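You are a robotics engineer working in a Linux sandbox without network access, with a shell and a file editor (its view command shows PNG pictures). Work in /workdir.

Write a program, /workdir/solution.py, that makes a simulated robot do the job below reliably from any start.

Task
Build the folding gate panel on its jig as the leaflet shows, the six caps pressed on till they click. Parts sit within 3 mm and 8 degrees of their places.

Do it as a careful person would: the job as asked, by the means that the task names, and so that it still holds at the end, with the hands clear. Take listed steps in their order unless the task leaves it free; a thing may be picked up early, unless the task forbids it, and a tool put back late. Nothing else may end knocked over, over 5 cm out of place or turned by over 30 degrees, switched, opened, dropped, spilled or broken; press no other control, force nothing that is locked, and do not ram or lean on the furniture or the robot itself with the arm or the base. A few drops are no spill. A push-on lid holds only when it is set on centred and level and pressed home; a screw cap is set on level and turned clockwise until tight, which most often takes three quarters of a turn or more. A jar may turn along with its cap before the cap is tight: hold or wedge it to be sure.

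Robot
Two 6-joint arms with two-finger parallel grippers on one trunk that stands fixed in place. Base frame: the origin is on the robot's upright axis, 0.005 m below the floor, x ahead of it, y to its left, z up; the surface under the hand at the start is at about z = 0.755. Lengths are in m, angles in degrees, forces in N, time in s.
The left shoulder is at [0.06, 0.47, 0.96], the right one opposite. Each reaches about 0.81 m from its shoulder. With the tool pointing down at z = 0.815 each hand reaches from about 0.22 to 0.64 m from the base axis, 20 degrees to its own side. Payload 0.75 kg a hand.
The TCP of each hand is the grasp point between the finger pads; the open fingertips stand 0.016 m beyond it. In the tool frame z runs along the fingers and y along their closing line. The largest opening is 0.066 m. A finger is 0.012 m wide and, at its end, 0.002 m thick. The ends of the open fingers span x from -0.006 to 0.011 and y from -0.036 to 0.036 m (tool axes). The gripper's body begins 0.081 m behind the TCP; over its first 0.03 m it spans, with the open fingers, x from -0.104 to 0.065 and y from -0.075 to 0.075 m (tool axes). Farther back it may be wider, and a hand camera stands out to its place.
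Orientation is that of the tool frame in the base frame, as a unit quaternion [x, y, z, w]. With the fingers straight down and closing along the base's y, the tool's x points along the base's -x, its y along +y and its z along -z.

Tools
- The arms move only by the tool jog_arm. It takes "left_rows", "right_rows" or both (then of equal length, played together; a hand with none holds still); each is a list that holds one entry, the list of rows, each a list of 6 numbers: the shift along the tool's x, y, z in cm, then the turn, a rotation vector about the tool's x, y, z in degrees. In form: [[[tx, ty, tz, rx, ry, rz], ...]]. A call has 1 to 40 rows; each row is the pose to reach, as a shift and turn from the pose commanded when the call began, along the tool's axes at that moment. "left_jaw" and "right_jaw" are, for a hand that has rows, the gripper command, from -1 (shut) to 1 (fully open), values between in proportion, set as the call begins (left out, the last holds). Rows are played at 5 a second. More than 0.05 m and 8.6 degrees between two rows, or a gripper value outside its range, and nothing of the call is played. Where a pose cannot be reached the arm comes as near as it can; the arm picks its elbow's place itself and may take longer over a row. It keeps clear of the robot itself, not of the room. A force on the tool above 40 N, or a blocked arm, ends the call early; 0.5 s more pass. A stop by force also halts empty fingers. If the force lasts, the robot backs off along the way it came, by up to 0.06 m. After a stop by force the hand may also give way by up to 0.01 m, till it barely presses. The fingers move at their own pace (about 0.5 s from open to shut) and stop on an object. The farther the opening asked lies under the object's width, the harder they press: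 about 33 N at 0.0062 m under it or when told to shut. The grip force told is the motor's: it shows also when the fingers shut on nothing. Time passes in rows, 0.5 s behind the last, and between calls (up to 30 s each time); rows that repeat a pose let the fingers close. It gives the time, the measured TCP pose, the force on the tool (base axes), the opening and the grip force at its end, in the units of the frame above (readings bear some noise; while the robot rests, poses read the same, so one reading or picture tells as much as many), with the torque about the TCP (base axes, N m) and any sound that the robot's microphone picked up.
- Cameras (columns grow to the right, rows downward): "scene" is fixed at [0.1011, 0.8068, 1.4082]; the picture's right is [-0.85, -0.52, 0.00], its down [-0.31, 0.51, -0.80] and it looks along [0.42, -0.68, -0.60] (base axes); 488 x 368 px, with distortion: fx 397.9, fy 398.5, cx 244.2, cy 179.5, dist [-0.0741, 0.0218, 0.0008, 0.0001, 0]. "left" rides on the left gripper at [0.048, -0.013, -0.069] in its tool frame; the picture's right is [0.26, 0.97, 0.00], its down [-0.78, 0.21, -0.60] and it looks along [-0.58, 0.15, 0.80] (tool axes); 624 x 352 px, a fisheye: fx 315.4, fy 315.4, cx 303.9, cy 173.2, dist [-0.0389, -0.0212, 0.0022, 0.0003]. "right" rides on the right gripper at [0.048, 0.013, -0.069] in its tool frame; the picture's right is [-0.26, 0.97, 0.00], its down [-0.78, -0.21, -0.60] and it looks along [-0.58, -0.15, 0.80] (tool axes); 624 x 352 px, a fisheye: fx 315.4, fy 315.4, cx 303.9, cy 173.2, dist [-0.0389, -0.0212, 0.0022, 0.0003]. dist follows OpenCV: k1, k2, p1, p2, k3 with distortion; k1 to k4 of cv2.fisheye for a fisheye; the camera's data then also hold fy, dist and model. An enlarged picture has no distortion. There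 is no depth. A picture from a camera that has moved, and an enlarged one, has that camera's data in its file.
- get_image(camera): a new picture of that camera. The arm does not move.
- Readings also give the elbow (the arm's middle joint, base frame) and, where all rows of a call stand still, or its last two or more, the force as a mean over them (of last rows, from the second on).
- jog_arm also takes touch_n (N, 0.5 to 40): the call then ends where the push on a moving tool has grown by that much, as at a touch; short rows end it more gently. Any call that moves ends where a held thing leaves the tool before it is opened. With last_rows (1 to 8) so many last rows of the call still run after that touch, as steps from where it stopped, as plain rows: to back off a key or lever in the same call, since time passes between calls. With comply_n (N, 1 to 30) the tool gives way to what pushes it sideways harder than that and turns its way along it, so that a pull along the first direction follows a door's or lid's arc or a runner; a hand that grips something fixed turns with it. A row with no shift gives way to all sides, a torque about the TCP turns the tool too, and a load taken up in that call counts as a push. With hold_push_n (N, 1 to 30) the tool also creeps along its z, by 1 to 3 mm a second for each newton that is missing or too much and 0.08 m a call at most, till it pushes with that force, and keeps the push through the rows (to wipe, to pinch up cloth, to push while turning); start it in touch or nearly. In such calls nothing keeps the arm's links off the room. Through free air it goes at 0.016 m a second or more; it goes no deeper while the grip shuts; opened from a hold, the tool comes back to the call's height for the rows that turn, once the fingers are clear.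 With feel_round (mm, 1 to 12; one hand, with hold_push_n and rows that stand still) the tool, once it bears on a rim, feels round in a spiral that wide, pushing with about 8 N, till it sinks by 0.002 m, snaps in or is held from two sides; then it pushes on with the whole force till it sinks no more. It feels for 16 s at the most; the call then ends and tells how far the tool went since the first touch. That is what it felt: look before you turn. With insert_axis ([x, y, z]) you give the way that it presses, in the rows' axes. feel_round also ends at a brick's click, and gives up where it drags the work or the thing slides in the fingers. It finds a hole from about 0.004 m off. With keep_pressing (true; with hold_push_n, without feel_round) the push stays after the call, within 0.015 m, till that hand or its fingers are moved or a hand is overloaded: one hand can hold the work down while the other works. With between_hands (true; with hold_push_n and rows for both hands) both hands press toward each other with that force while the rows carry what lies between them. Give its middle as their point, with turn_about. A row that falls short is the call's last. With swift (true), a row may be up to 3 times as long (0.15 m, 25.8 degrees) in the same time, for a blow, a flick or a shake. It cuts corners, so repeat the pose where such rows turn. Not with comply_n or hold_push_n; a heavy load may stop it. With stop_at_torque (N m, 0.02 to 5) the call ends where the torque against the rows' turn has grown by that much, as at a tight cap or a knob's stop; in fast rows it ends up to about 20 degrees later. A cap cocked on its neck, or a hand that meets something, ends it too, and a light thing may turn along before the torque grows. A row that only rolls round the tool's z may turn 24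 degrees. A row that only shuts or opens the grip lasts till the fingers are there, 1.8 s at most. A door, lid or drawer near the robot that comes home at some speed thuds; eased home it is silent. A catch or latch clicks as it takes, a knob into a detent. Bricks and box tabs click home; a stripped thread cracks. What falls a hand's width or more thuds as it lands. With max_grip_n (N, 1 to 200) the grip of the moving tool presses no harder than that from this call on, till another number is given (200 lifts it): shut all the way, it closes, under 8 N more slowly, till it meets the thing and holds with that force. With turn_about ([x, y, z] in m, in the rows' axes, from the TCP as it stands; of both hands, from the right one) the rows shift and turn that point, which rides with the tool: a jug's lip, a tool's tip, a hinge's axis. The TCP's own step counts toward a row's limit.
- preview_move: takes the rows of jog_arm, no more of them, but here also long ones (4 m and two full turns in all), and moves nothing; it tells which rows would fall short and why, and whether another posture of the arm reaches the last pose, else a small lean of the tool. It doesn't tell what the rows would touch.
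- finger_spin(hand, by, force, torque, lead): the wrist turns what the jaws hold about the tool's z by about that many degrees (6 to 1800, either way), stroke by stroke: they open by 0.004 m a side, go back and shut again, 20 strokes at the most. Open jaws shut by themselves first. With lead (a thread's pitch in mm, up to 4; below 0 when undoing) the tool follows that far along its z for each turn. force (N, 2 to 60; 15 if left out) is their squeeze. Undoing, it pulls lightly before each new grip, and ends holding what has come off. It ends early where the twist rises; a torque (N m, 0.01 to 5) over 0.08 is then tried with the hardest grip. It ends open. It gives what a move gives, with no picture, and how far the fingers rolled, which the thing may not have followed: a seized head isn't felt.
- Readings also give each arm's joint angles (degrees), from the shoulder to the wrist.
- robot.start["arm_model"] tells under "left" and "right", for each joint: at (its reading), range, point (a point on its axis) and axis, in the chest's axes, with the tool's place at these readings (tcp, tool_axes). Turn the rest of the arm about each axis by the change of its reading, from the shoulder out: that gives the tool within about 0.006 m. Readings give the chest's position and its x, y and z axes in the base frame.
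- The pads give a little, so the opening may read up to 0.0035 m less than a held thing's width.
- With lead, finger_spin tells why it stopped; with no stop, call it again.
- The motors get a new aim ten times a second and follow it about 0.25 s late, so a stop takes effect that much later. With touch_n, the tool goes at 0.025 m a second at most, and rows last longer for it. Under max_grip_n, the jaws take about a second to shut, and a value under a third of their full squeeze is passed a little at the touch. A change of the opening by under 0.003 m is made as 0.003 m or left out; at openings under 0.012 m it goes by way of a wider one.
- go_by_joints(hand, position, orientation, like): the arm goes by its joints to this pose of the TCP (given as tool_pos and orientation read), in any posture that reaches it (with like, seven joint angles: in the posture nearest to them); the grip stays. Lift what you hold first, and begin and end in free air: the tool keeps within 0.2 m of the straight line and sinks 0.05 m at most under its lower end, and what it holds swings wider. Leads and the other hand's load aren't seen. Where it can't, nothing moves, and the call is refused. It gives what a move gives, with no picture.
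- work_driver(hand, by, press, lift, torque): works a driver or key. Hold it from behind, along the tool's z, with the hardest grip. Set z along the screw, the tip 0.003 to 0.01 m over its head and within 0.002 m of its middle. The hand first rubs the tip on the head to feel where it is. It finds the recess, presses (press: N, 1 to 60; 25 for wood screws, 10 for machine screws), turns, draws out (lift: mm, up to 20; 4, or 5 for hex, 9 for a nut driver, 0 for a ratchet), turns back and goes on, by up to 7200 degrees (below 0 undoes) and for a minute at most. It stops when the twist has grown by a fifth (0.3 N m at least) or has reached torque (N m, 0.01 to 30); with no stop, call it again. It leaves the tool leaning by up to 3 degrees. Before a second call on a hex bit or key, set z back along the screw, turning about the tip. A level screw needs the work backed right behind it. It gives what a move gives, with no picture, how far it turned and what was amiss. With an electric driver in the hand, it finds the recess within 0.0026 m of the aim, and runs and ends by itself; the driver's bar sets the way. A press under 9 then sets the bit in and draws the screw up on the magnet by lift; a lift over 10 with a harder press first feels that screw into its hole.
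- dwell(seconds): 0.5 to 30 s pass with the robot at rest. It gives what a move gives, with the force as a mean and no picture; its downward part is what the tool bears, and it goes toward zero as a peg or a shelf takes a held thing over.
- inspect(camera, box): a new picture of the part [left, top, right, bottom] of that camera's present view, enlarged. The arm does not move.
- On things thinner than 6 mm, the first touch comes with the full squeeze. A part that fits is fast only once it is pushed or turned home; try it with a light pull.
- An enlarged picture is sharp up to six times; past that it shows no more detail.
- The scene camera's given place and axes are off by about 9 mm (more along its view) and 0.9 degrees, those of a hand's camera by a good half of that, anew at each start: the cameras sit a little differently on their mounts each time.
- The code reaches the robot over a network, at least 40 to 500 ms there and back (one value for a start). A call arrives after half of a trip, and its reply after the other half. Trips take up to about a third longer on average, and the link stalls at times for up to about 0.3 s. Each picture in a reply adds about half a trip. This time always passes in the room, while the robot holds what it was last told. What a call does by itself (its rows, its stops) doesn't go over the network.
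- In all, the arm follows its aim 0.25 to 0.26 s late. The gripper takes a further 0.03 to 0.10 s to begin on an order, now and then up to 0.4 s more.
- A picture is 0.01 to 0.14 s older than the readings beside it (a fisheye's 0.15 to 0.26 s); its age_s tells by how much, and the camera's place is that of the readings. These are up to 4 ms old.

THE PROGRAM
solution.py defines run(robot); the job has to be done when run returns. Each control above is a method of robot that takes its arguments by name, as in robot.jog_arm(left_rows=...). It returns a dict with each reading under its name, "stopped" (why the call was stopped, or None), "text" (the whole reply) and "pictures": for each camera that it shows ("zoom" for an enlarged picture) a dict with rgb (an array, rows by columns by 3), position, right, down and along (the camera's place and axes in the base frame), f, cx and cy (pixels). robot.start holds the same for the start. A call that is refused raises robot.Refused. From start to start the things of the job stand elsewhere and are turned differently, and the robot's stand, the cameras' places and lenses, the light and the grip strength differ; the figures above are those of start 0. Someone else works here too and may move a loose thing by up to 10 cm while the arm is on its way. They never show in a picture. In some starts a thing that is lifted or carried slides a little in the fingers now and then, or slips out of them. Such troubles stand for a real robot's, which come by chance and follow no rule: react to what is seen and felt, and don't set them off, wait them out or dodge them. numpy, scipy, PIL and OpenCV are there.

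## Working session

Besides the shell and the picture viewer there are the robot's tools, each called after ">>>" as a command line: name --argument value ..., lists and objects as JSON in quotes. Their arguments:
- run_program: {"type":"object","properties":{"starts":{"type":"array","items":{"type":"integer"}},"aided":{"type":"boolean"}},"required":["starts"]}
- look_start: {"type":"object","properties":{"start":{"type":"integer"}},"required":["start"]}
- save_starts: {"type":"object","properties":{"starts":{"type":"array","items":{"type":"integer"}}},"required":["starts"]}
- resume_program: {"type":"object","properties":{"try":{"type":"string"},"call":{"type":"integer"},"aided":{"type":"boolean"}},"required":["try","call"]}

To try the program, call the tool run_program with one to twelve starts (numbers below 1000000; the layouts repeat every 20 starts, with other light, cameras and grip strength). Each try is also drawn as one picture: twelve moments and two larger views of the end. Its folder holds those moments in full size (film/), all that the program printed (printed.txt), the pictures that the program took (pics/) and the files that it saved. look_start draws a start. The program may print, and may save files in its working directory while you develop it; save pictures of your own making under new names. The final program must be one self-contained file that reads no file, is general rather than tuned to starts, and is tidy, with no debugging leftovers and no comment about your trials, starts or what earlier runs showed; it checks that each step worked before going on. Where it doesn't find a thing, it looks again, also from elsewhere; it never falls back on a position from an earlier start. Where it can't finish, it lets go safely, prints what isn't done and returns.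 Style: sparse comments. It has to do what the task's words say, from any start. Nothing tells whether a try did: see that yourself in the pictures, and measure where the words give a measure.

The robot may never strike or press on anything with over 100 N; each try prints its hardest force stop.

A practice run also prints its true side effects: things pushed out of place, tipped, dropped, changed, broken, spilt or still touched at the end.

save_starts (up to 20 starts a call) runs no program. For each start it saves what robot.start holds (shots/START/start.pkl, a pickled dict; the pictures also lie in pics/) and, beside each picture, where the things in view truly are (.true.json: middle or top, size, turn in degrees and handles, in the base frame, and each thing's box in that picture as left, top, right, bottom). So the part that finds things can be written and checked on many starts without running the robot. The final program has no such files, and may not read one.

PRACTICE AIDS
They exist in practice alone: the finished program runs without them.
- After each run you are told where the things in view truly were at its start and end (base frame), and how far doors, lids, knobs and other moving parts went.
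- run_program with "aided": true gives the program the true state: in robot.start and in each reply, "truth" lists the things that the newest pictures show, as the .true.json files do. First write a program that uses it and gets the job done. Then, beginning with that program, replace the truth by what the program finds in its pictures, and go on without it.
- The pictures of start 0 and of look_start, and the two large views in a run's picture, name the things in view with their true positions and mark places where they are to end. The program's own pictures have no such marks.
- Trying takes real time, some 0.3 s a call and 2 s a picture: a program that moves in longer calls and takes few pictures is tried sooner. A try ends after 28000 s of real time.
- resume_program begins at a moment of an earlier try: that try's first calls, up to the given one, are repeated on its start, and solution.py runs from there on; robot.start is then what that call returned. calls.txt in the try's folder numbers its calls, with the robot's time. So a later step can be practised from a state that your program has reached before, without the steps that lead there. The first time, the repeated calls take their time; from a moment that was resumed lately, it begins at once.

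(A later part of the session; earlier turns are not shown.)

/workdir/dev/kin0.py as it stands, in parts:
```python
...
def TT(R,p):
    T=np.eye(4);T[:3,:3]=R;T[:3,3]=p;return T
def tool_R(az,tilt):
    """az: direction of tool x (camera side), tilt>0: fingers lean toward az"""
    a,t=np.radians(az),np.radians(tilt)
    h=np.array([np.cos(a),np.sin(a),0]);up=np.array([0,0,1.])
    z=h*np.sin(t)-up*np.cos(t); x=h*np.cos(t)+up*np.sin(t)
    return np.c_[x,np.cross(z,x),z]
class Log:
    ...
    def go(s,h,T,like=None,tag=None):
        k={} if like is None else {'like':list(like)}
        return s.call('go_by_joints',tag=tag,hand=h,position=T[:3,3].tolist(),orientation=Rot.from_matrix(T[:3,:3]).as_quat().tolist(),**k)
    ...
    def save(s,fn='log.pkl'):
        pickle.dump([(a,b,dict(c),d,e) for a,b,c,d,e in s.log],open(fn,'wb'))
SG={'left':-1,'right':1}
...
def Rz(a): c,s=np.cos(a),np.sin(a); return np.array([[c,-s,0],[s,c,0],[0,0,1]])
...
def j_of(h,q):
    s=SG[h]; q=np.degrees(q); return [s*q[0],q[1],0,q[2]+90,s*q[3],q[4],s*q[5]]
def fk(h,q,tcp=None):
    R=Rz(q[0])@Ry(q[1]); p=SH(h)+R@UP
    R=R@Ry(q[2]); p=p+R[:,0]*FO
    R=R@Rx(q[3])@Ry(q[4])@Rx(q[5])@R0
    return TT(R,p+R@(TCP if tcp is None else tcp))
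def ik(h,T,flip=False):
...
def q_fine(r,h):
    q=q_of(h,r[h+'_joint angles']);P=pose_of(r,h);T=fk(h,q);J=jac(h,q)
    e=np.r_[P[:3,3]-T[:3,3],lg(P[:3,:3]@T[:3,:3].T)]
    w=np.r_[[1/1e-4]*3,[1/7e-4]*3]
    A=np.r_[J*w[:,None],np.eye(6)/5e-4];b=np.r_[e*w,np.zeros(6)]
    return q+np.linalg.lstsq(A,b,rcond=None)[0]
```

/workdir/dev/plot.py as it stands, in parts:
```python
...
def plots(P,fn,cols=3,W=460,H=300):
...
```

>>> run_program --starts '[19]' --aided true

```text
start 19: the program ran to its end; ended at 75 s after 74 calls; force stops 0; side effects: none; picture: runs/009_start19/film.png
truly, at the start (base frame, m): gate jig middle [0.453, 0.021, 0.754], turned -85.0 degrees; gate post middle [0.414, 0.303, 0.77], turned -74.0 degrees; gate post middle [0.401, 0.349, 0.77], turned -74.0 degrees; gate post middle [0.388, 0.396, 0.77], turned -74.0 degrees; riveted slat middle [0.454, -0.229, 0.77], turned -85.0 degrees; plain slat middle [0.451, -0.188, 0.767], turned -85.0 degrees; riveted slat middle [0.461, -0.31, 0.77], turned -85.0 degrees; plain slat middle [0.458, -0.27, 0.767], turned -85.0 degrees; brass spacer middle [0.343, 0.221, 0.766], turned -74.0 degrees; brass spacer middle [0.401, 0.237, 0.766], turned -74.0 degrees; brass spacer middle [0.459, 0.254, 0.766], turned -74.0 degrees; brass spacer middle [0.516, 0.27, 0.766], turned -74.0 degrees; press cap middle [0.518, -0.37, 0.762], turned -85.0 degrees; press cap middle [0.323, -0.323, 0.751], turned 24.0 degrees; press cap middle [0.445, -0.368, 0.762], turned 5.0 degrees; press cap middle [0.487, -0.364, 0.762], turned 5.0 degrees
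truly, at the end (base frame, m): gate jig middle [0.453, 0.021, 0.754], turned -85.0 degrees; gate post middle [0.414, 0.303, 0.77], turned -74.0 degrees; gate post middle [0.401, 0.349, 0.77], turned -74.0 degrees; gate post middle [0.388, 0.396, 0.77], turned -74.0 degrees; riveted slat middle [0.454, -0.229, 0.77], turned -85.0 degrees; plain slat middle [0.451, -0.188, 0.767], turned -85.0 degrees; riveted slat middle [0.461, -0.31, 0.77], turned -85.0 degrees; plain slat middle [0.458, -0.27, 0.767], turned -85.0 degrees; brass spacer middle [0.343, 0.221, 0.766], turned -74.0 degrees; brass spacer middle [0.401, 0.237, 0.766], turned -74.0 degrees; brass spacer middle [0.459, 0.254, 0.766], turned -74.0 degrees; brass spacer middle [0.516, 0.27, 0.766], turned -74.0 degrees; press cap middle [0.518, -0.37, 0.762], turned -85.0 degrees; press cap middle [0.323, -0.323, 0.751], turned 24.0 degrees; press cap middle [0.445, -0.368, 0.762], turned 5.0 degrees; press cap middle [0.487, -0.364, 0.762], turned 5.0 degrees
```

```bash
cd /workdir; cat > /tmp/a.py <<'E'
import sys; sys.path.insert(0,'dev')
from kin0 import *; from plot import *
np.set_printoptions(precision=2,suppress=True,linewidth=200)
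P=[]
L=[l for l in pickle.load(open('runs/009_start19/log.pkl','rb')) if l[0]=='jog_arm']
for t,h,j in((0,'left',5),(0,'right',4),(1,'left',3),(1,'right',4)):
    R=[l for l in L if l[4][0]==t];C=np.degrees([ik(h,l[4][1][h]) for l in R]);Q=np.degrees([q_fine(l[2],h) for l in R]);n=np.arange(len(R))
    P.append((f'{h} j{j}: cmd blue; q3 red q4 green q5 purple',[(n,C[:,j]-C[0,j])]+[(n,Q[:,k]-C[0,k]) for k in(3,4,5)]))
plots(P,'/tmp/l.png',cols=2,W=700,H=400)
E
python3 /tmp/a.py
```

```text
(no output)
```

View /tmp/l.png

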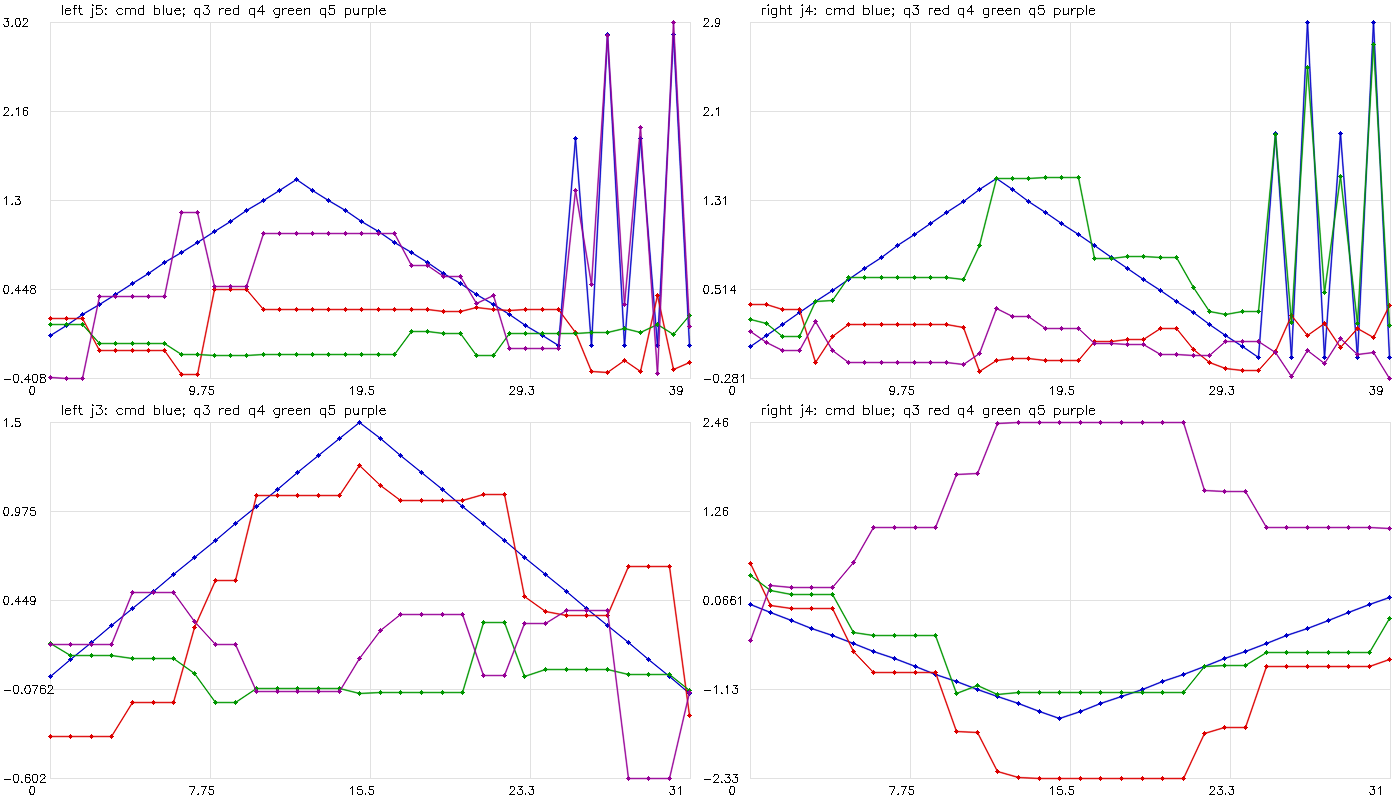

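```bash
cd /workdir; cat > solution.py <<'E'
import sys; sys.path.insert(0,'/workdir/dev')
from kin0 import *
np.set_printoptions(precision=2,suppress=True,linewidth=200)
def run(robot):
    L=Log(robot);h='left'
    c=ik(h,TT(tool_R(-5,30),[.5,.15,.85]))
    L.go(h,fk(h,c),like=j_of(h,c))
    for j in (5,4,3,0):
        for d in [.1]*10+[-.1]*10+[2,-2]:
            c[j]+=np.radians(d); r=L.go(h,fk(h,c),like=j_of(h,c),tag=(j,c.copy()))
        print(r['time_s'],L.log[-1][3])
    L.save()
E
```

```text
(no output)
```

>>> run_program --starts '[19]' --aided true

```text
start 19: the program ran to its end; ended at 84 s after 89 calls; force stops 0; side effects: none; picture: runs/010_start19/film.png
truly, at the start (base frame, m): gate jig middle [0.453, 0.021, 0.754], turned -85.0 degrees; gate post middle [0.414, 0.303, 0.77], turned -74.0 degrees; gate post middle [0.401, 0.349, 0.77], turned -74.0 degrees; gate post middle [0.388, 0.396, 0.77], turned -74.0 degrees; riveted slat middle [0.454, -0.229, 0.77], turned -85.0 degrees; plain slat middle [0.451, -0.188, 0.767], turned -85.0 degrees; riveted slat middle [0.461, -0.31, 0.77], turned -85.0 degrees; plain slat middle [0.458, -0.27, 0.767], turned -85.0 degrees; brass spacer middle [0.343, 0.221, 0.766], turned -74.0 degrees; brass spacer middle [0.401, 0.237, 0.766], turned -74.0 degrees; brass spacer middle [0.459, 0.254, 0.766], turned -74.0 degrees; brass spacer middle [0.516, 0.27, 0.766], turned -74.0 degrees; press cap middle [0.518, -0.37, 0.762], turned -85.0 degrees; press cap middle [0.323, -0.323, 0.751], turned 24.0 degrees; press cap middle [0.445, -0.368, 0.762], turned 5.0 degrees; press cap middle [0.487, -0.364, 0.762], turned 5.0 degrees
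truly, at the end (base frame, m): gate jig middle [0.453, 0.021, 0.754], turned -85.0 degrees; gate post middle [0.414, 0.303, 0.77], turned -74.0 degrees; gate post middle [0.401, 0.349, 0.77], turned -74.0 degrees; gate post middle [0.388, 0.396, 0.77], turned -74.0 degrees; riveted slat middle [0.454, -0.229, 0.77], turned -85.0 degrees; plain slat middle [0.451, -0.188, 0.767], turned -85.0 degrees; riveted slat middle [0.461, -0.31, 0.77], turned -85.0 degrees; plain slat middle [0.458, -0.27, 0.767], turned -85.0 degrees; brass spacer middle [0.343, 0.221, 0.766], turned -74.0 degrees; brass spacer middle [0.401, 0.237, 0.766], turned -74.0 degrees; brass spacer middle [0.459, 0.254, 0.766], turned -74.0 degrees; brass spacer middle [0.516, 0.27, 0.766], turned -74.0 degrees; press cap middle [0.518, -0.37, 0.762], turned -85.0 degrees; press cap middle [0.323, -0.323, 0.751], turned 24.0 degrees; press cap middle [0.445, -0.368, 0.762], turned 5.0 degrees; press cap middle [0.487, -0.364, 0.762], turned 5.0 degrees
23.1 0.6711747646331787
43.1 0.6030433177947998
63.4 0.6240947246551514
83.6 0.7350521087646484
```

```bash
cd /workdir; cat > /tmp/a.py <<'E'
import sys; sys.path.insert(0,'dev')
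from kin0 import *; from plot import *
P=[];h='left'
L=[l for l in pickle.load(open('runs/010_start19/log.pkl','rb')) if l[4]]
for j in (5,4,3,0):
    R=[l for l in L if l[4][0]==j];C=np.degrees([l[4][1] for l in R]);Q=np.degrees([q_fine(l[2],h) for l in R]);n=np.arange(len(R))
    P.append((f'{h} j{j}: cmd blue; q3 red q4 green q5 purple q0 orange',[(n,C[:,j]-C[0,j])]+[(n,Q[:,k]-C[0,k]) for k in(3,4,5,0)]))
plots(P,'/tmp/l.png',cols=2,W=600,H=320)
E
python3 /tmp/a.py
```

```text
(no output)
```

View /tmp/l.png

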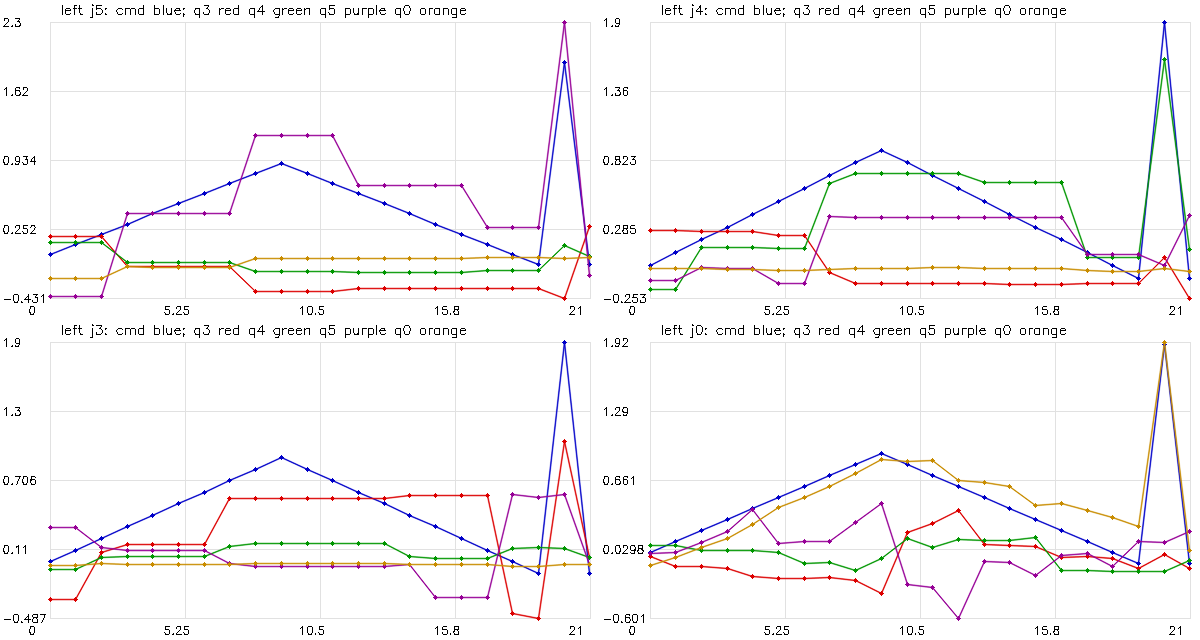

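```bash
cd /workdir
cat > /tmp/a.py <<'E'
import sys,json; sys.path.insert(0,'dev')
from kin0 import *
np.set_printoptions(precision=2,suppress=True,linewidth=200)
TIP=np.array([.003,0,.016])
def ok(h,p,az,t):
    R=tool_R(az,t);q=ik(h,TT(R,p-R@TIP))
    if q is None: return False
    q=np.degrees(q); return q[1]<67 and q[2]<85 and q[4]>15 and abs(q[3])<170 and abs(q[5])<171
def tilts(h,p,azs): return {t for t in range(-10,46,5) if any(ok(h,p,a,t) for a in azs)}
for s in range(20):
    T={}
    for c in ['scene','left','right']:
        for t in json.load(open(f'shots/{s}/pics/000_{c}.true.json'))['things']: T[(t['name'],tuple(t['centre']))]=t
    T=list(T.values());J=[t for t in T if 'jig' in t['name']][0];z=J['foot_top_z'][0]
    jp=lambda x,y,zz:np.r_[J['centre'][:2],z]+Rz(np.radians(J['yaw']))@[x,y,zz]
    def bar(p,yaw,h):
        o=set()
        for a in (yaw+90,yaw-90):
            for off in range(-60,61,15):
                o|={(t,off) for t in tilts(h,p+Rz(np.radians(a))@[off*1e-3,0,0],[a])}
        return o
    def best(src,dst):
        c=[(abs(o),abs(t-25),h[0],t,o) for h in SG for t,o in bar(*src,h)&bar(*dst,h)]
        return '%s%d/%d'%min(c)[2:] if c else '--'+''.join(h[0] for h in SG if bar(*src,h))+'>'+''.join(h[0] for h in SG if bar(*dst,h))
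    P=sorted([t for t in T if 'post' in t['name']],key=lambda t:t['centre'][1]);Sl=[t for t in T if 'slat' in t['name']]
    o=[best((np.r_[t['centre'][:2],z+.016],t['yaw']),(jp(x,0,.02),J['yaw'])) for t in (P[0],P[-1]) for x in(-.125,0,.125)]
    o2=[best((np.r_[t['centre'][:2],z+.02],t['yaw']),(jp(x,0,.03),J['yaw']+a)) for t in Sl[:1] for x in(-.0625,.0625) for a in(-36.3,36.3)]
    def rnd(p):
        c=[(min(v),h[0]) for h in SG for v in [tilts(h,p,range(0,360,10))] if v]
        return ''.join('%s%d'%(b,max(a,0)) for a,b in c) or '--'
    print(s,'P',*o,'S',*o2,'| pins',*[rnd(jp(x,y,.035)) for x in(-.125,0,.125) for y in(-.085,.085)],'| sp',*[rnd(np.array(t['centre'])) for t in T if 'spacer' in t['name']])
E
python3 /tmp/a.py
```

```text
0 P l25/0 l25/0 l40/-45 l25/0 l25/0 l40/-45 S r35/0 --r>l r45/0 --r>l | pins l0r0 l0r25 l20r0 l0 r40 l10 | sp l0 l0 l0 l0
1 P r35/0 r35/0 r35/0 -->r -->r -->r S r25/0 r25/0 r25/0 r25/0 | pins r0 r0 r0 r0 r0 r0 | sp r0 r0 r20 r35
2 P --l>r --l>r l25/0 --l>r --l>r l25/0 S r30/0 --r>l r25/0 r25/0 | pins r40 r0 l15r15 r0 l0r0 l25r0 | sp l0 l0 l0
3 P l25/0 l40/0 --l>r l25/0 l40/0 --l>r S --r>l r35/0 --r>l r-10/15 | pins l0r30 l10 l0r0 l40 l40r0 r25 | sp l0 l0 l0 l0
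4 P --l>r --l>r --l>lr --l>r --l>r --l>lr S r25/0 r25/0 r25/0 r25/0 | pins r15 r0 r0 r0 l25r0 r0 | sp l0r25 l15r30 l30r35 --
5 P l25/0 l25/0 --l>r l25/0 l25/0 --l>r S r25/0 r25/0 r25/0 r25/0 | pins l0r0 l0r20 l15r0 l0r25 r0 l25r40 | sp l0 l0 l0 l0
6 P l25/0 l25/0 --l>r l25/0 l25/0 --l>r S --r>l r40/-15 --r>l r-10/45 | pins l0r45 l0 l0r15 l25 l25r0 r35 | sp l0 l0 l0 l0
7 P l25/0 l25/0 --l>r l25/0 l25/0 --l>r S --r>l r25/0 r25/0 r30/0 | pins l0r25 l0 l0r0 l0r30 l10r0 l35r0 | sp l0 l0 l0 l0
8 P l25/0 l25/0 --l>r l25/0 l25/0 --l>r S --r>l r25/0 r25/0 r25/0 | pins l0r15 l0r45 l0r0 l10r15 l20r0 l45r0 | sp l0 l0 l0 l0
9 P l25/0 l25/0 --l>r l25/0 l25/0 --l>r S --r>l r25/0 r25/0 r25/0 | pins l0r15 l0r45 l0r0 l30r15 l30r0 r0 | sp l0 l0 l0 l0
10 P l25/0 l25/0 --l>r l25/0 l25/0 --l>r S --r>l r25/0 r25/0 r25/0 | pins l0r25 l0 l0r0 l15r25 l15r0 r0 | sp l0 l0 l0 l0
11 P l25/0 l25/0 --l>r l25/0 l25/0 --l>r S --r>l r45/-30 --r>l r45/15 | pins l0 l0 l0r20 l20 l20r0 r40 | sp l0 l0 l0 l0
12 P l25/0 l35/0 --l>r l25/0 l35/0 --l>r S r15/0 r25/0 r25/0 --r>l | pins l25r0 l0r0 r0 l0r0 r0 l35r35 | sp l0r30 l0r45 l0 l0
13 P l25/0 l25/0 --l>r l25/0 l25/0 --l>r S --r>l r45/0 --r>l r-10/30 | pins l0r40 l0 l0r0 l30 l35r0 r30 | sp l0 l0 l0 l0
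14 P l25/0 --l>r --l>r l25/0 --l>r --l>r S --r>l r25/0 r25/0 r25/0 | pins l0r0 l25r35 l15r0 r0 r0 r0 | sp l0r25 l0r40 l0 l0
15 P l25/0 l30/0 --l> l25/0 l30/0 --l> S r25/0 r25/0 r30/0 --r>l | pins l40r0 l0r0 r0 l0r25 r35 l25 | sp l0 l0 l0 l20
16 P l25/0 l25/0 --l>r l25/0 l25/0 --l>r S --r>l r25/0 r25/0 r0/0 | pins l0r25 l0 l0r0 l15r30 l20r0 r0 | sp l0 l0 l0 l0
17 P l25/0 l25/0 --l>r l25/0 l25/0 --l>r S --r>l r25/0 r25/0 r25/0 | pins l0r15 l0r40 l0r0 l25r0 l25r0 r0 | sp l0r40 l0 l0 l0
18 P l25/0 l25/0 --l>r l25/0 l25/0 --l>r S --r>l r25/0 r25/0 r30/0 | pins l0r15 l0 l0r0 l30r20 l30r0 r0 | sp l0
19 P l25/0 l25/0 --l>r l25/0 l25/0 --l>r S --r>l r25/0 r25/0 r25/0 | pins l0r25 l0 l0r0 l15r30 l20r0 r0 | sp l0 l0 l0 l0
```

```bash
cd /workdir; ls dev runs; wc -l dev/*.py
```

```text
dev:
__pycache__
bundle0.py
geo0.py
kin0.py
plot.py
vis0.py

runs:
002_start19
003_start19
004_start19
005_start10
005_start19
006_start19
007_start19
008_start10
008_start19
009_start19
010_start19
   66 dev/bundle0.py
   33 dev/geo0.py
   74 dev/kin0.py
   29 dev/plot.py
  135 dev/vis0.py
  337 total
```

```bash
cd /workdir; cat dev/kin0.py; cat dev/vis0.py
```

```text
import numpy as np, pickle, time
from scipy.spatial.transform import Rotation as Rot
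def rv(v): return Rot.from_rotvec(v).as_matrix()
def lg(R): return Rot.from_matrix(R).as_rotvec()
def TT(R,p):
    T=np.eye(4);T[:3,:3]=R;T[:3,3]=p;return T
def tool_R(az,tilt):
    """az: direction of tool x (camera side), tilt>0: fingers lean toward az"""
    a,t=np.radians(az),np.radians(tilt)
    h=np.array([np.cos(a),np.sin(a),0]);up=np.array([0,0,1.])
    z=h*np.sin(t)-up*np.cos(t); x=h*np.cos(t)+up*np.sin(t)
    return np.c_[x,np.cross(z,x),z]
class Log:
    def __init__(s,robot):
        s.r=robot;s.log=[];s.last=robot.start;s.Refused=robot.Refused;s.start=robot.start
        s.log.append(('start',{},robot.start,0,None))
    def call(s,name,tag=None,**k):
        t=time.time()
        try: r=getattr(s.r,name)(**k)
        except s.Refused as e:
            print('refused',name,e); return None
        s.log.append((name,k,r,time.time()-t,tag))
        if 'left_tool_pos' in r: s.last=r
        return r
    def pose(s,h):
        return TT(Rot.from_quat(s.last[h+'_orientation']).as_matrix(),s.last[h+'_tool_pos'])
    def go(s,h,T,like=None,tag=None):
        k={} if like is None else {'like':list(like)}
        return s.call('go_by_joints',tag=tag,hand=h,position=T[:3,3].tolist(),orientation=Rot.from_matrix(T[:3,:3]).as_quat().tolist(),**k)
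    def rows(s,A,B,hold=0,step=0.03,astep=6):
        D=np.linalg.inv(A)@B; t=D[:3,3]; r=np.degrees(lg(D[:3,:3]))
        n=int(max(1,np.ceil(np.linalg.norm(t)/step),np.ceil(np.linalg.norm(r)/astep)))
        R=[(np.r_[t*100,r]*(i+1)/n).tolist() for i in range(n)]
        return [R+[R[-1]]*hold]
    def save(s,fn='log.pkl'):
        pickle.dump([(a,b,dict(c),d,e) for a,b,c,d,e in s.log],open(fn,'wb'))
SG={'left':-1,'right':1}
def Rx(a): c,s=np.cos(a),np.sin(a); return np.array([[1,0,0],[0,c,-s],[0,s,c]])
def Ry(a): c,s=np.cos(a),np.sin(a); return np.array([[c,0,s],[0,1,0],[-s,0,c]])
def Rz(a): c,s=np.cos(a),np.sin(a); return np.array([[c,-s,0],[s,c,0],[0,0,1]])
R0=np.array([[0,0,1.],[0,1,0],[-1,0,0]])
TCP=np.array([0,0,0.1997]); UP=np.array([0.05955,0,0.3]); FO=0.3
def SH(h): return np.array([0.06,-0.47*SG[h],0.96])
def q_of(h,j):
    s=SG[h]; return np.radians([s*j[0],j[1],j[3]-90,s*j[4],j[5],s*j[6]])
def j_of(h,q):
    s=SG[h]; q=np.degrees(q); return [s*q[0],q[1],0,q[2]+90,s*q[3],q[4],s*q[5]]
def fk(h,q,tcp=None):
    R=Rz(q[0])@Ry(q[1]); p=SH(h)+R@UP
    R=R@Ry(q[2]); p=p+R[:,0]*FO
    R=R@Rx(q[3])@Ry(q[4])@Rx(q[5])@R0
    return TT(R,p+R@(TCP if tcp is None else tcp))
def ik(h,T,flip=False):
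    w=T[:3,3]-T[:3,:3]@TCP-SH(h)
    q0=np.arctan2(w[1],w[0]); r=np.hypot(w[0],w[1]); d=np.linalg.norm(w); a=np.linalg.norm(UP)
    c=(a*a+d*d-FO*FO)/(2*a*d)
    if abs(c)>1: return None
    el=np.arctan2(w[2],r)+np.arccos(c); q1=np.arctan2(UP[2],UP[0])-el
    q2=-np.arctan2(w[2]-a*np.sin(el),r-a*np.cos(el))-q1
    M=(Rz(q0)@Ry(q1+q2)).T@T[:3,:3]@R0.T
    s=-1 if flip else 1
    return np.array([q0,q1,q2,np.arctan2(s*M[1,0],-s*M[2,0]),s*np.arccos(np.clip(M[0,0],-1,1)),np.arctan2(s*M[0,1],s*M[0,2])])
def pose_of(r,h): return TT(Rot.from_quat(r[h+'_orientation']).as_matrix(),r[h+'_tool_pos'])
def jac(h,q):
    T=fk(h,q);J=np.zeros((6,6))
    for i in range(6):
        d=np.zeros(6);d[i]=1e-5;U=fk(h,q+d);J[:,i]=np.r_[U[:3,3]-T[:3,3],lg(U[:3,:3]@T[:3,:3].T)]/1e-5
    return J
def q_fine(r,h):
    q=q_of(h,r[h+'_joint angles']);P=pose_of(r,h);T=fk(h,q);J=jac(h,q)
    e=np.r_[P[:3,3]-T[:3,3],lg(P[:3,:3]@T[:3,:3].T)]
    w=np.r_[[1/1e-4]*3,[1/7e-4]*3]
    A=np.r_[J*w[:,None],np.eye(6)/5e-4];b=np.r_[e*w,np.zeros(6)]
    return q+np.linalg.lstsq(A,b,rcond=None)[0]
import numpy as np, cv2
from scipy.spatial import ConvexHull
from kin0 import *
MM=1e-3
def inv(T): return TT(T[:3,:3].T,-T[:3,:3].T@T[:3,3])
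def xf(T,p): return p@T[:3,:3].T+T[:3,3]
TABLE,JIG,WOOD,GREEN,STEEL,ZINC,BRASS,BLACK,HIDDEN=range(9)
LOOKS=np.array([[150,146,135],[62,42,32],[120,90,56],[60,125,25],[90,90,90],[140,146,142],[110,75,18],[22,22,24],[0,0,0]],float)
def feats(rgb):
    s=rgb.sum(-1)+24
    return np.stack([(rgb[...,0]-rgb[...,1])/s*1.3,(rgb[...,1]-rgb[...,2])/s,0.09*np.log(s)],-1)
class Solid:
    def __init__(s,verts,stuff,holes=(),traced=True):
        s.v=np.array(verts,float)*MM; s.stuff=stuff; s.holes=np.array(holes,float).reshape(-1,3)*MM; s.traced=traced
        H=ConvexHull(s.v)
        s.planes,face=np.unique(H.equations.round(7)+0.0,axis=0,return_inverse=True)
        s.edges=np.array([[*np.delete(H.simplices[a],k),face[a],face[b]] for a in range(len(face)) for k,b in enumerate(H.neighbors[a]) if face[a]<face[b]])
        s.mid=(s.v.min(0)+s.v.max(0))/2; s.rad=np.linalg.norm(s.v-s.mid,axis=1).max()
        s.rims=[]
        for x,y,r in s.holes:
            for z in (s.v[:,2].min(),s.v[:,2].max()):
                n=len(s.v); s.v=np.r_[s.v,ring(r,z,x,y)]; s.rims+=[[n+i,n+(i+1)%24] for i in range(24)]
        s.rims=np.array(s.rims,int).reshape(-1,2)
    def hit(s,o,d):
        out=np.full(len(d),np.inf); m=s.mid-o
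        near=np.flatnonzero((d@m)**2>m@m-s.rad**2)
        if not len(near): return out
        d=d[near]; den=d@s.planes[:,:3].T; t=-(s.planes[:,:3]@o+s.planes[:,3])/np.where(den==0,1e-12,den)
        t0=np.where(den<0,t,0).max(1); t1=np.where(den>=0,t,9).min(1); ok=t0<t1
        for x,y,r in s.holes:
            ok&=np.maximum(*[np.linalg.norm(o[:2]+d[:,:2]*t[:,None]-[x,y],axis=1) for t in (t0,t1)])>r
        out[near[ok]]=t0[ok]; return out
    def outline(s,o):
        front=s.planes[:,:3]@o+s.planes[:,3]>0
        return np.r_[s.edges[front[s.edges[:,2]]!=front[s.edges[:,3]],:2],s.rims]
def ring(r,z,x=0,y=0,n=24):
    a=np.arange(n)*2*np.pi/n; return np.c_[x+r*np.cos(a),y+r*np.sin(a),np.full(n,z)]
def lathe(prof,x=0,y=0): return np.concatenate([ring(r,z,x,y) for r,z in prof])
def block(x0,x1,y0,y1,z0,z1,b=0):
    return [[x+sx*i,y+sy*j,z+sz*k] for x,sx in((x0,b),(x1,-b)) for y,sy in((y0,b),(y1,-b)) for z,sz in((z0,b),(z1,-b)) for i,j,k in(((0,1,1),(1,0,1),(1,1,0)) if b else ((0,0,0),))]
class Body:
    def __init__(s,kind,solids,T): s.kind=kind;s.solids=solids;s.T=T
class Pic:
    def __init__(s,p):
        s.rgb=p['rgb'];s.f=p['f'];s.c=np.array([p['cx'],p['cy']])-0.5
        u,_,v=np.linalg.svd(np.c_[p['right'],p['down'],p['along']]); s.T=TT(u@v,p['position'])
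        if 'dist' in p:
            K=np.array([[p['f'],0,p['cx']-.5],[0,p['fy'],p['cy']-.5],[0,0,1]]); s.f=260.;s.c=np.array([450.,260]);K2=np.array([[s.f,0,450],[0,s.f,260],[0,0,1]])
            m=cv2.fisheye.initUndistortRectifyMap(K,np.array(p['dist']),np.eye(3),K2,(900,520),cv2.CV_32FC1)
            s.rgb=cv2.remap(s.rgb,*m,cv2.INTER_LINEAR,borderMode=cv2.BORDER_REPLICATE); s.valid=(m[0]>5)&(m[0]<618)&(m[1]>5)&(m[1]<346)
        else: s.valid=np.ones(s.rgb.shape[:2],bool)
        s.size=np.array(s.rgb.shape[1::-1]); s.img=cv2.GaussianBlur(s.rgb.astype(np.float32),(0,0),0.7)
    def px(s,P): return P[...,:2]/P[...,2:]*s.f+s.c
    def rays(s,u):
        d=np.c_[(u-s.c)/s.f,np.ones(len(u))]; return d/np.linalg.norm(d,axis=1)[:,None]
    def at(s,u): u=u.astype(np.float32); return cv2.remap(s.img,u[...,0],u[...,1],cv2.INTER_LINEAR,borderMode=cv2.BORDER_REPLICATE)
def cast(bodies,cam,d):
    best=np.full(len(d),9.);stuff=np.full(len(d),TABLE);who=np.full(len(d),-1)
    for i,b in enumerate(bodies):
        M=inv(b.T)@cam; dd=d@M[:3,:3].T
        for s in b.solids:
            t=s.hit(M[:3,3],dd); m=t<best; best[m]=t[m];stuff[m]=s.stuff;who[m]=i
    return best,stuff,who
def samples(bodies,cam,pic,gap=7):
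    out=[]
    for i,b in enumerate(bodies):
        M=inv(cam)@b.T;o=inv(M)[:3,3]
        for k,s in enumerate(b.solids):
            if not s.traced: continue
            e=s.outline(o); V=xf(M,s.v); a,c=V[e[:,0]],V[e[:,1]]
            if not len(e) or V[:,2].max()<0.02: continue
            z=np.maximum((a[:,2]+c[:,2])/2,0.06); L=np.linalg.norm(c-a,axis=1)/z*pic.f; cum=np.r_[0,np.cumsum(L)]
            t=np.arange(gap/2,cum[-1],gap); j=np.searchsorted(cum,t)-1; w=((t-cum[j])/L[j])[:,None]
            out.append(np.c_[a[j]*(1-w)+c[j]*w,c[j]-a[j],np.full(len(j),i),np.full(len(j),s.stuff),np.full(len(j),k),e[j],w])
    S=np.concatenate(out); S=S[S[:,2]>0.02]; u=pic.px(S[:,:3]); ok=((u>4)&(u<pic.size-5)).all(1); S,u=S[ok],u[ok]
    ok=pic.valid[u[:,1].astype(int),u[:,0].astype(int)];S,u=S[ok],u[ok]
    t=pic.px(S[:,:3]+1e-3*S[:,3:6])-u; n=t[:,::-1]*[1,-1]/(np.linalg.norm(t,axis=1)[:,None]+1e-12)
    dist,stuff,who=[x.reshape(2,-1) for x in cast(bodies,cam,pic.rays(np.r_[u-0.7*n,u+0.7*n]))]
    r=np.linalg.norm(S[:,:3],axis=1)
    own=(who==S[:,6])&(stuff==S[:,7])&(abs(dist-r)<0.02)
    flip=own[1]&~own[0]; n[flip]*=-1
    back=np.where(flip,stuff[0],stuff[1]); far=np.where(flip,dist[0],dist[1])
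    ok=(own[0]^own[1])&(back!=S[:,7])&(back!=HIDDEN)&(far>r-0.002)
    return S[ok],u[ok],n[ok],back[ok]
def search(pic,S,u,n,back,R):
    step=max(1,R/20); k=np.arange(-np.ceil(R/step)-3,np.ceil(R/step)+3.1)*step
    U=u[:,None]+n[:,None]*k[:,None]; t=(n[:,::-1]*[1,-1])[:,None]*1.5
    P=(pic.at(U-t)+pic.at(U)+pic.at(U+t))/3
    d=feats(LOOKS[back])-feats(LOOKS[S[:,7].astype(int)]); d/=(d*d).sum(1)[:,None]
    g=(feats(P)*d[:,None]).sum(-1)
    wide=(g[:,6:]+g[:,5:-1]-g[:,1:-5]-g[:,:-6])/2
    sharp=np.linalg.norm(P[:,2:]-P[:,:-2],axis=-1)
    a,b,c=sharp[:,1:-3],sharp[:,2:-2],sharp[:,3:-1]
    peak=(b>=a)&(b>c); pos=k[3:-3]+step*np.where(peak,0.5*(a-c)/np.minimum(a-2*b+c,-1e-6),0)
    fine=g[:,4:-2]-g[:,2:-4]
    score=np.where(peak&(wide>0.25),np.sqrt(np.clip(wide,0,1.2)*np.clip(fine,0,1)),0)
    return pos,score
def fit(bodies,cam,pics,free=(),sched=(0.03,0.012,0.005,0.002,0.0012),sig=(0.02,0.1),full=()):
    """cam + planar bodies"""
    cam=cam.copy(); N=6+3*len(free)
    for rad in sched:
        A=[];POS=[];SC=[];RR=[];keep=[]
        for pic in pics:
            S,u,n,back=samples(bodies,cam,pic)
            if not len(S): continue
            R=max(3,rad*pic.f/np.median(S[:,2]))
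            pos,score=search(pic,S,u,n,back,R)
            P=S[:,:3]; g=np.c_[n,-(n*P[:,:2]).sum(1)/P[:,2]]*pic.f/P[:,2:]
            J=np.zeros((len(S),N)); J[:,:3]=-g; J[:,3:6]=-np.cross(P,g)
            gw=g@cam[:3,:3].T;W=xf(cam,P)
            for k,i in enumerate(free):
                m=S[:,6]==i; J[m,6+3*k:8+3*k]=gw[m,:2]; J[m,8+3*k]=np.cross(W[m]-bodies[i].T[:3,3],gw[m])[:,2]
            keep.append([pic,S,u,n,J,pos,score,R,gw,back])
        x=np.zeros(N); prior=np.diag(np.r_[[sig[0]]*3,[sig[1]]*3,[0.02,0.02,0.1]*len(free)]**-2.)
        for shrink in (1,.7,.5,.35,.25,.2):
            H=prior.copy();b=np.zeros(N);res=[]
            for pic,S,u,n,J,pos,score,R,gw,back in keep:
                s=max(R*shrink*.6,1.0); e=pos-(J@x)[:,None]; w=score*np.exp(-e*e/(2*s*s)); k=w.argmax(1); i=np.arange(len(k))
                w=w[i,k]; y=pos[i,k]; H+=J.T@(J*(w/s**2)[:,None]); b+=J.T@(w*y/s**2); res.append(dict(pic=pic,S=S,u=u,n=n,J=J,y=y,w=w,gw=gw,back=back))
            x=np.linalg.solve(H,b)
        cam=cam@TT(rv(x[3:6]),x[:3])
        for k,i in enumerate(free):
            B=bodies[i]; B.T=TT(Rz(x[8+3*k])@B.T[:3,:3],B.T[:3,3]+[*x[6+3*k:8+3*k],0])
    for r in res: r['e']=r['y']-r['J']@x
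    return cam,res
def draw(r,scale=1):
    im=cv2.resize(r['pic'].rgb,None,fx=scale,fy=scale,interpolation=cv2.INTER_CUBIC); im=(255*(im/255.)**.7).astype(np.uint8)
    for u,n,y,w,e in zip(r['u'],r['n'],r['y'],r['w'],r['e']):
        p=((u+.5)*scale-.5)
        cv2.circle(im,tuple((p*16).astype(int)),18,(0,255,255) if w>.15 and abs(e)<1.2 else (255,0,0),-1,cv2.LINE_AA,4)
    return im
def ortho(pic,cam,T,z,box,res=0.5):
    x=np.arange(box[0],box[1],res)+res/2;y=np.arange(box[3],box[2],-res)-res/2;X,Y=np.meshgrid(x,y)
    P=xf(inv(cam)@T,np.dstack([X,Y,np.full_like(X,z)])*MM);u=pic.px(P).astype(np.float32)
    return cv2.remap(pic.rgb,u[...,0],u[...,1],cv2.INTER_CUBIC)
```

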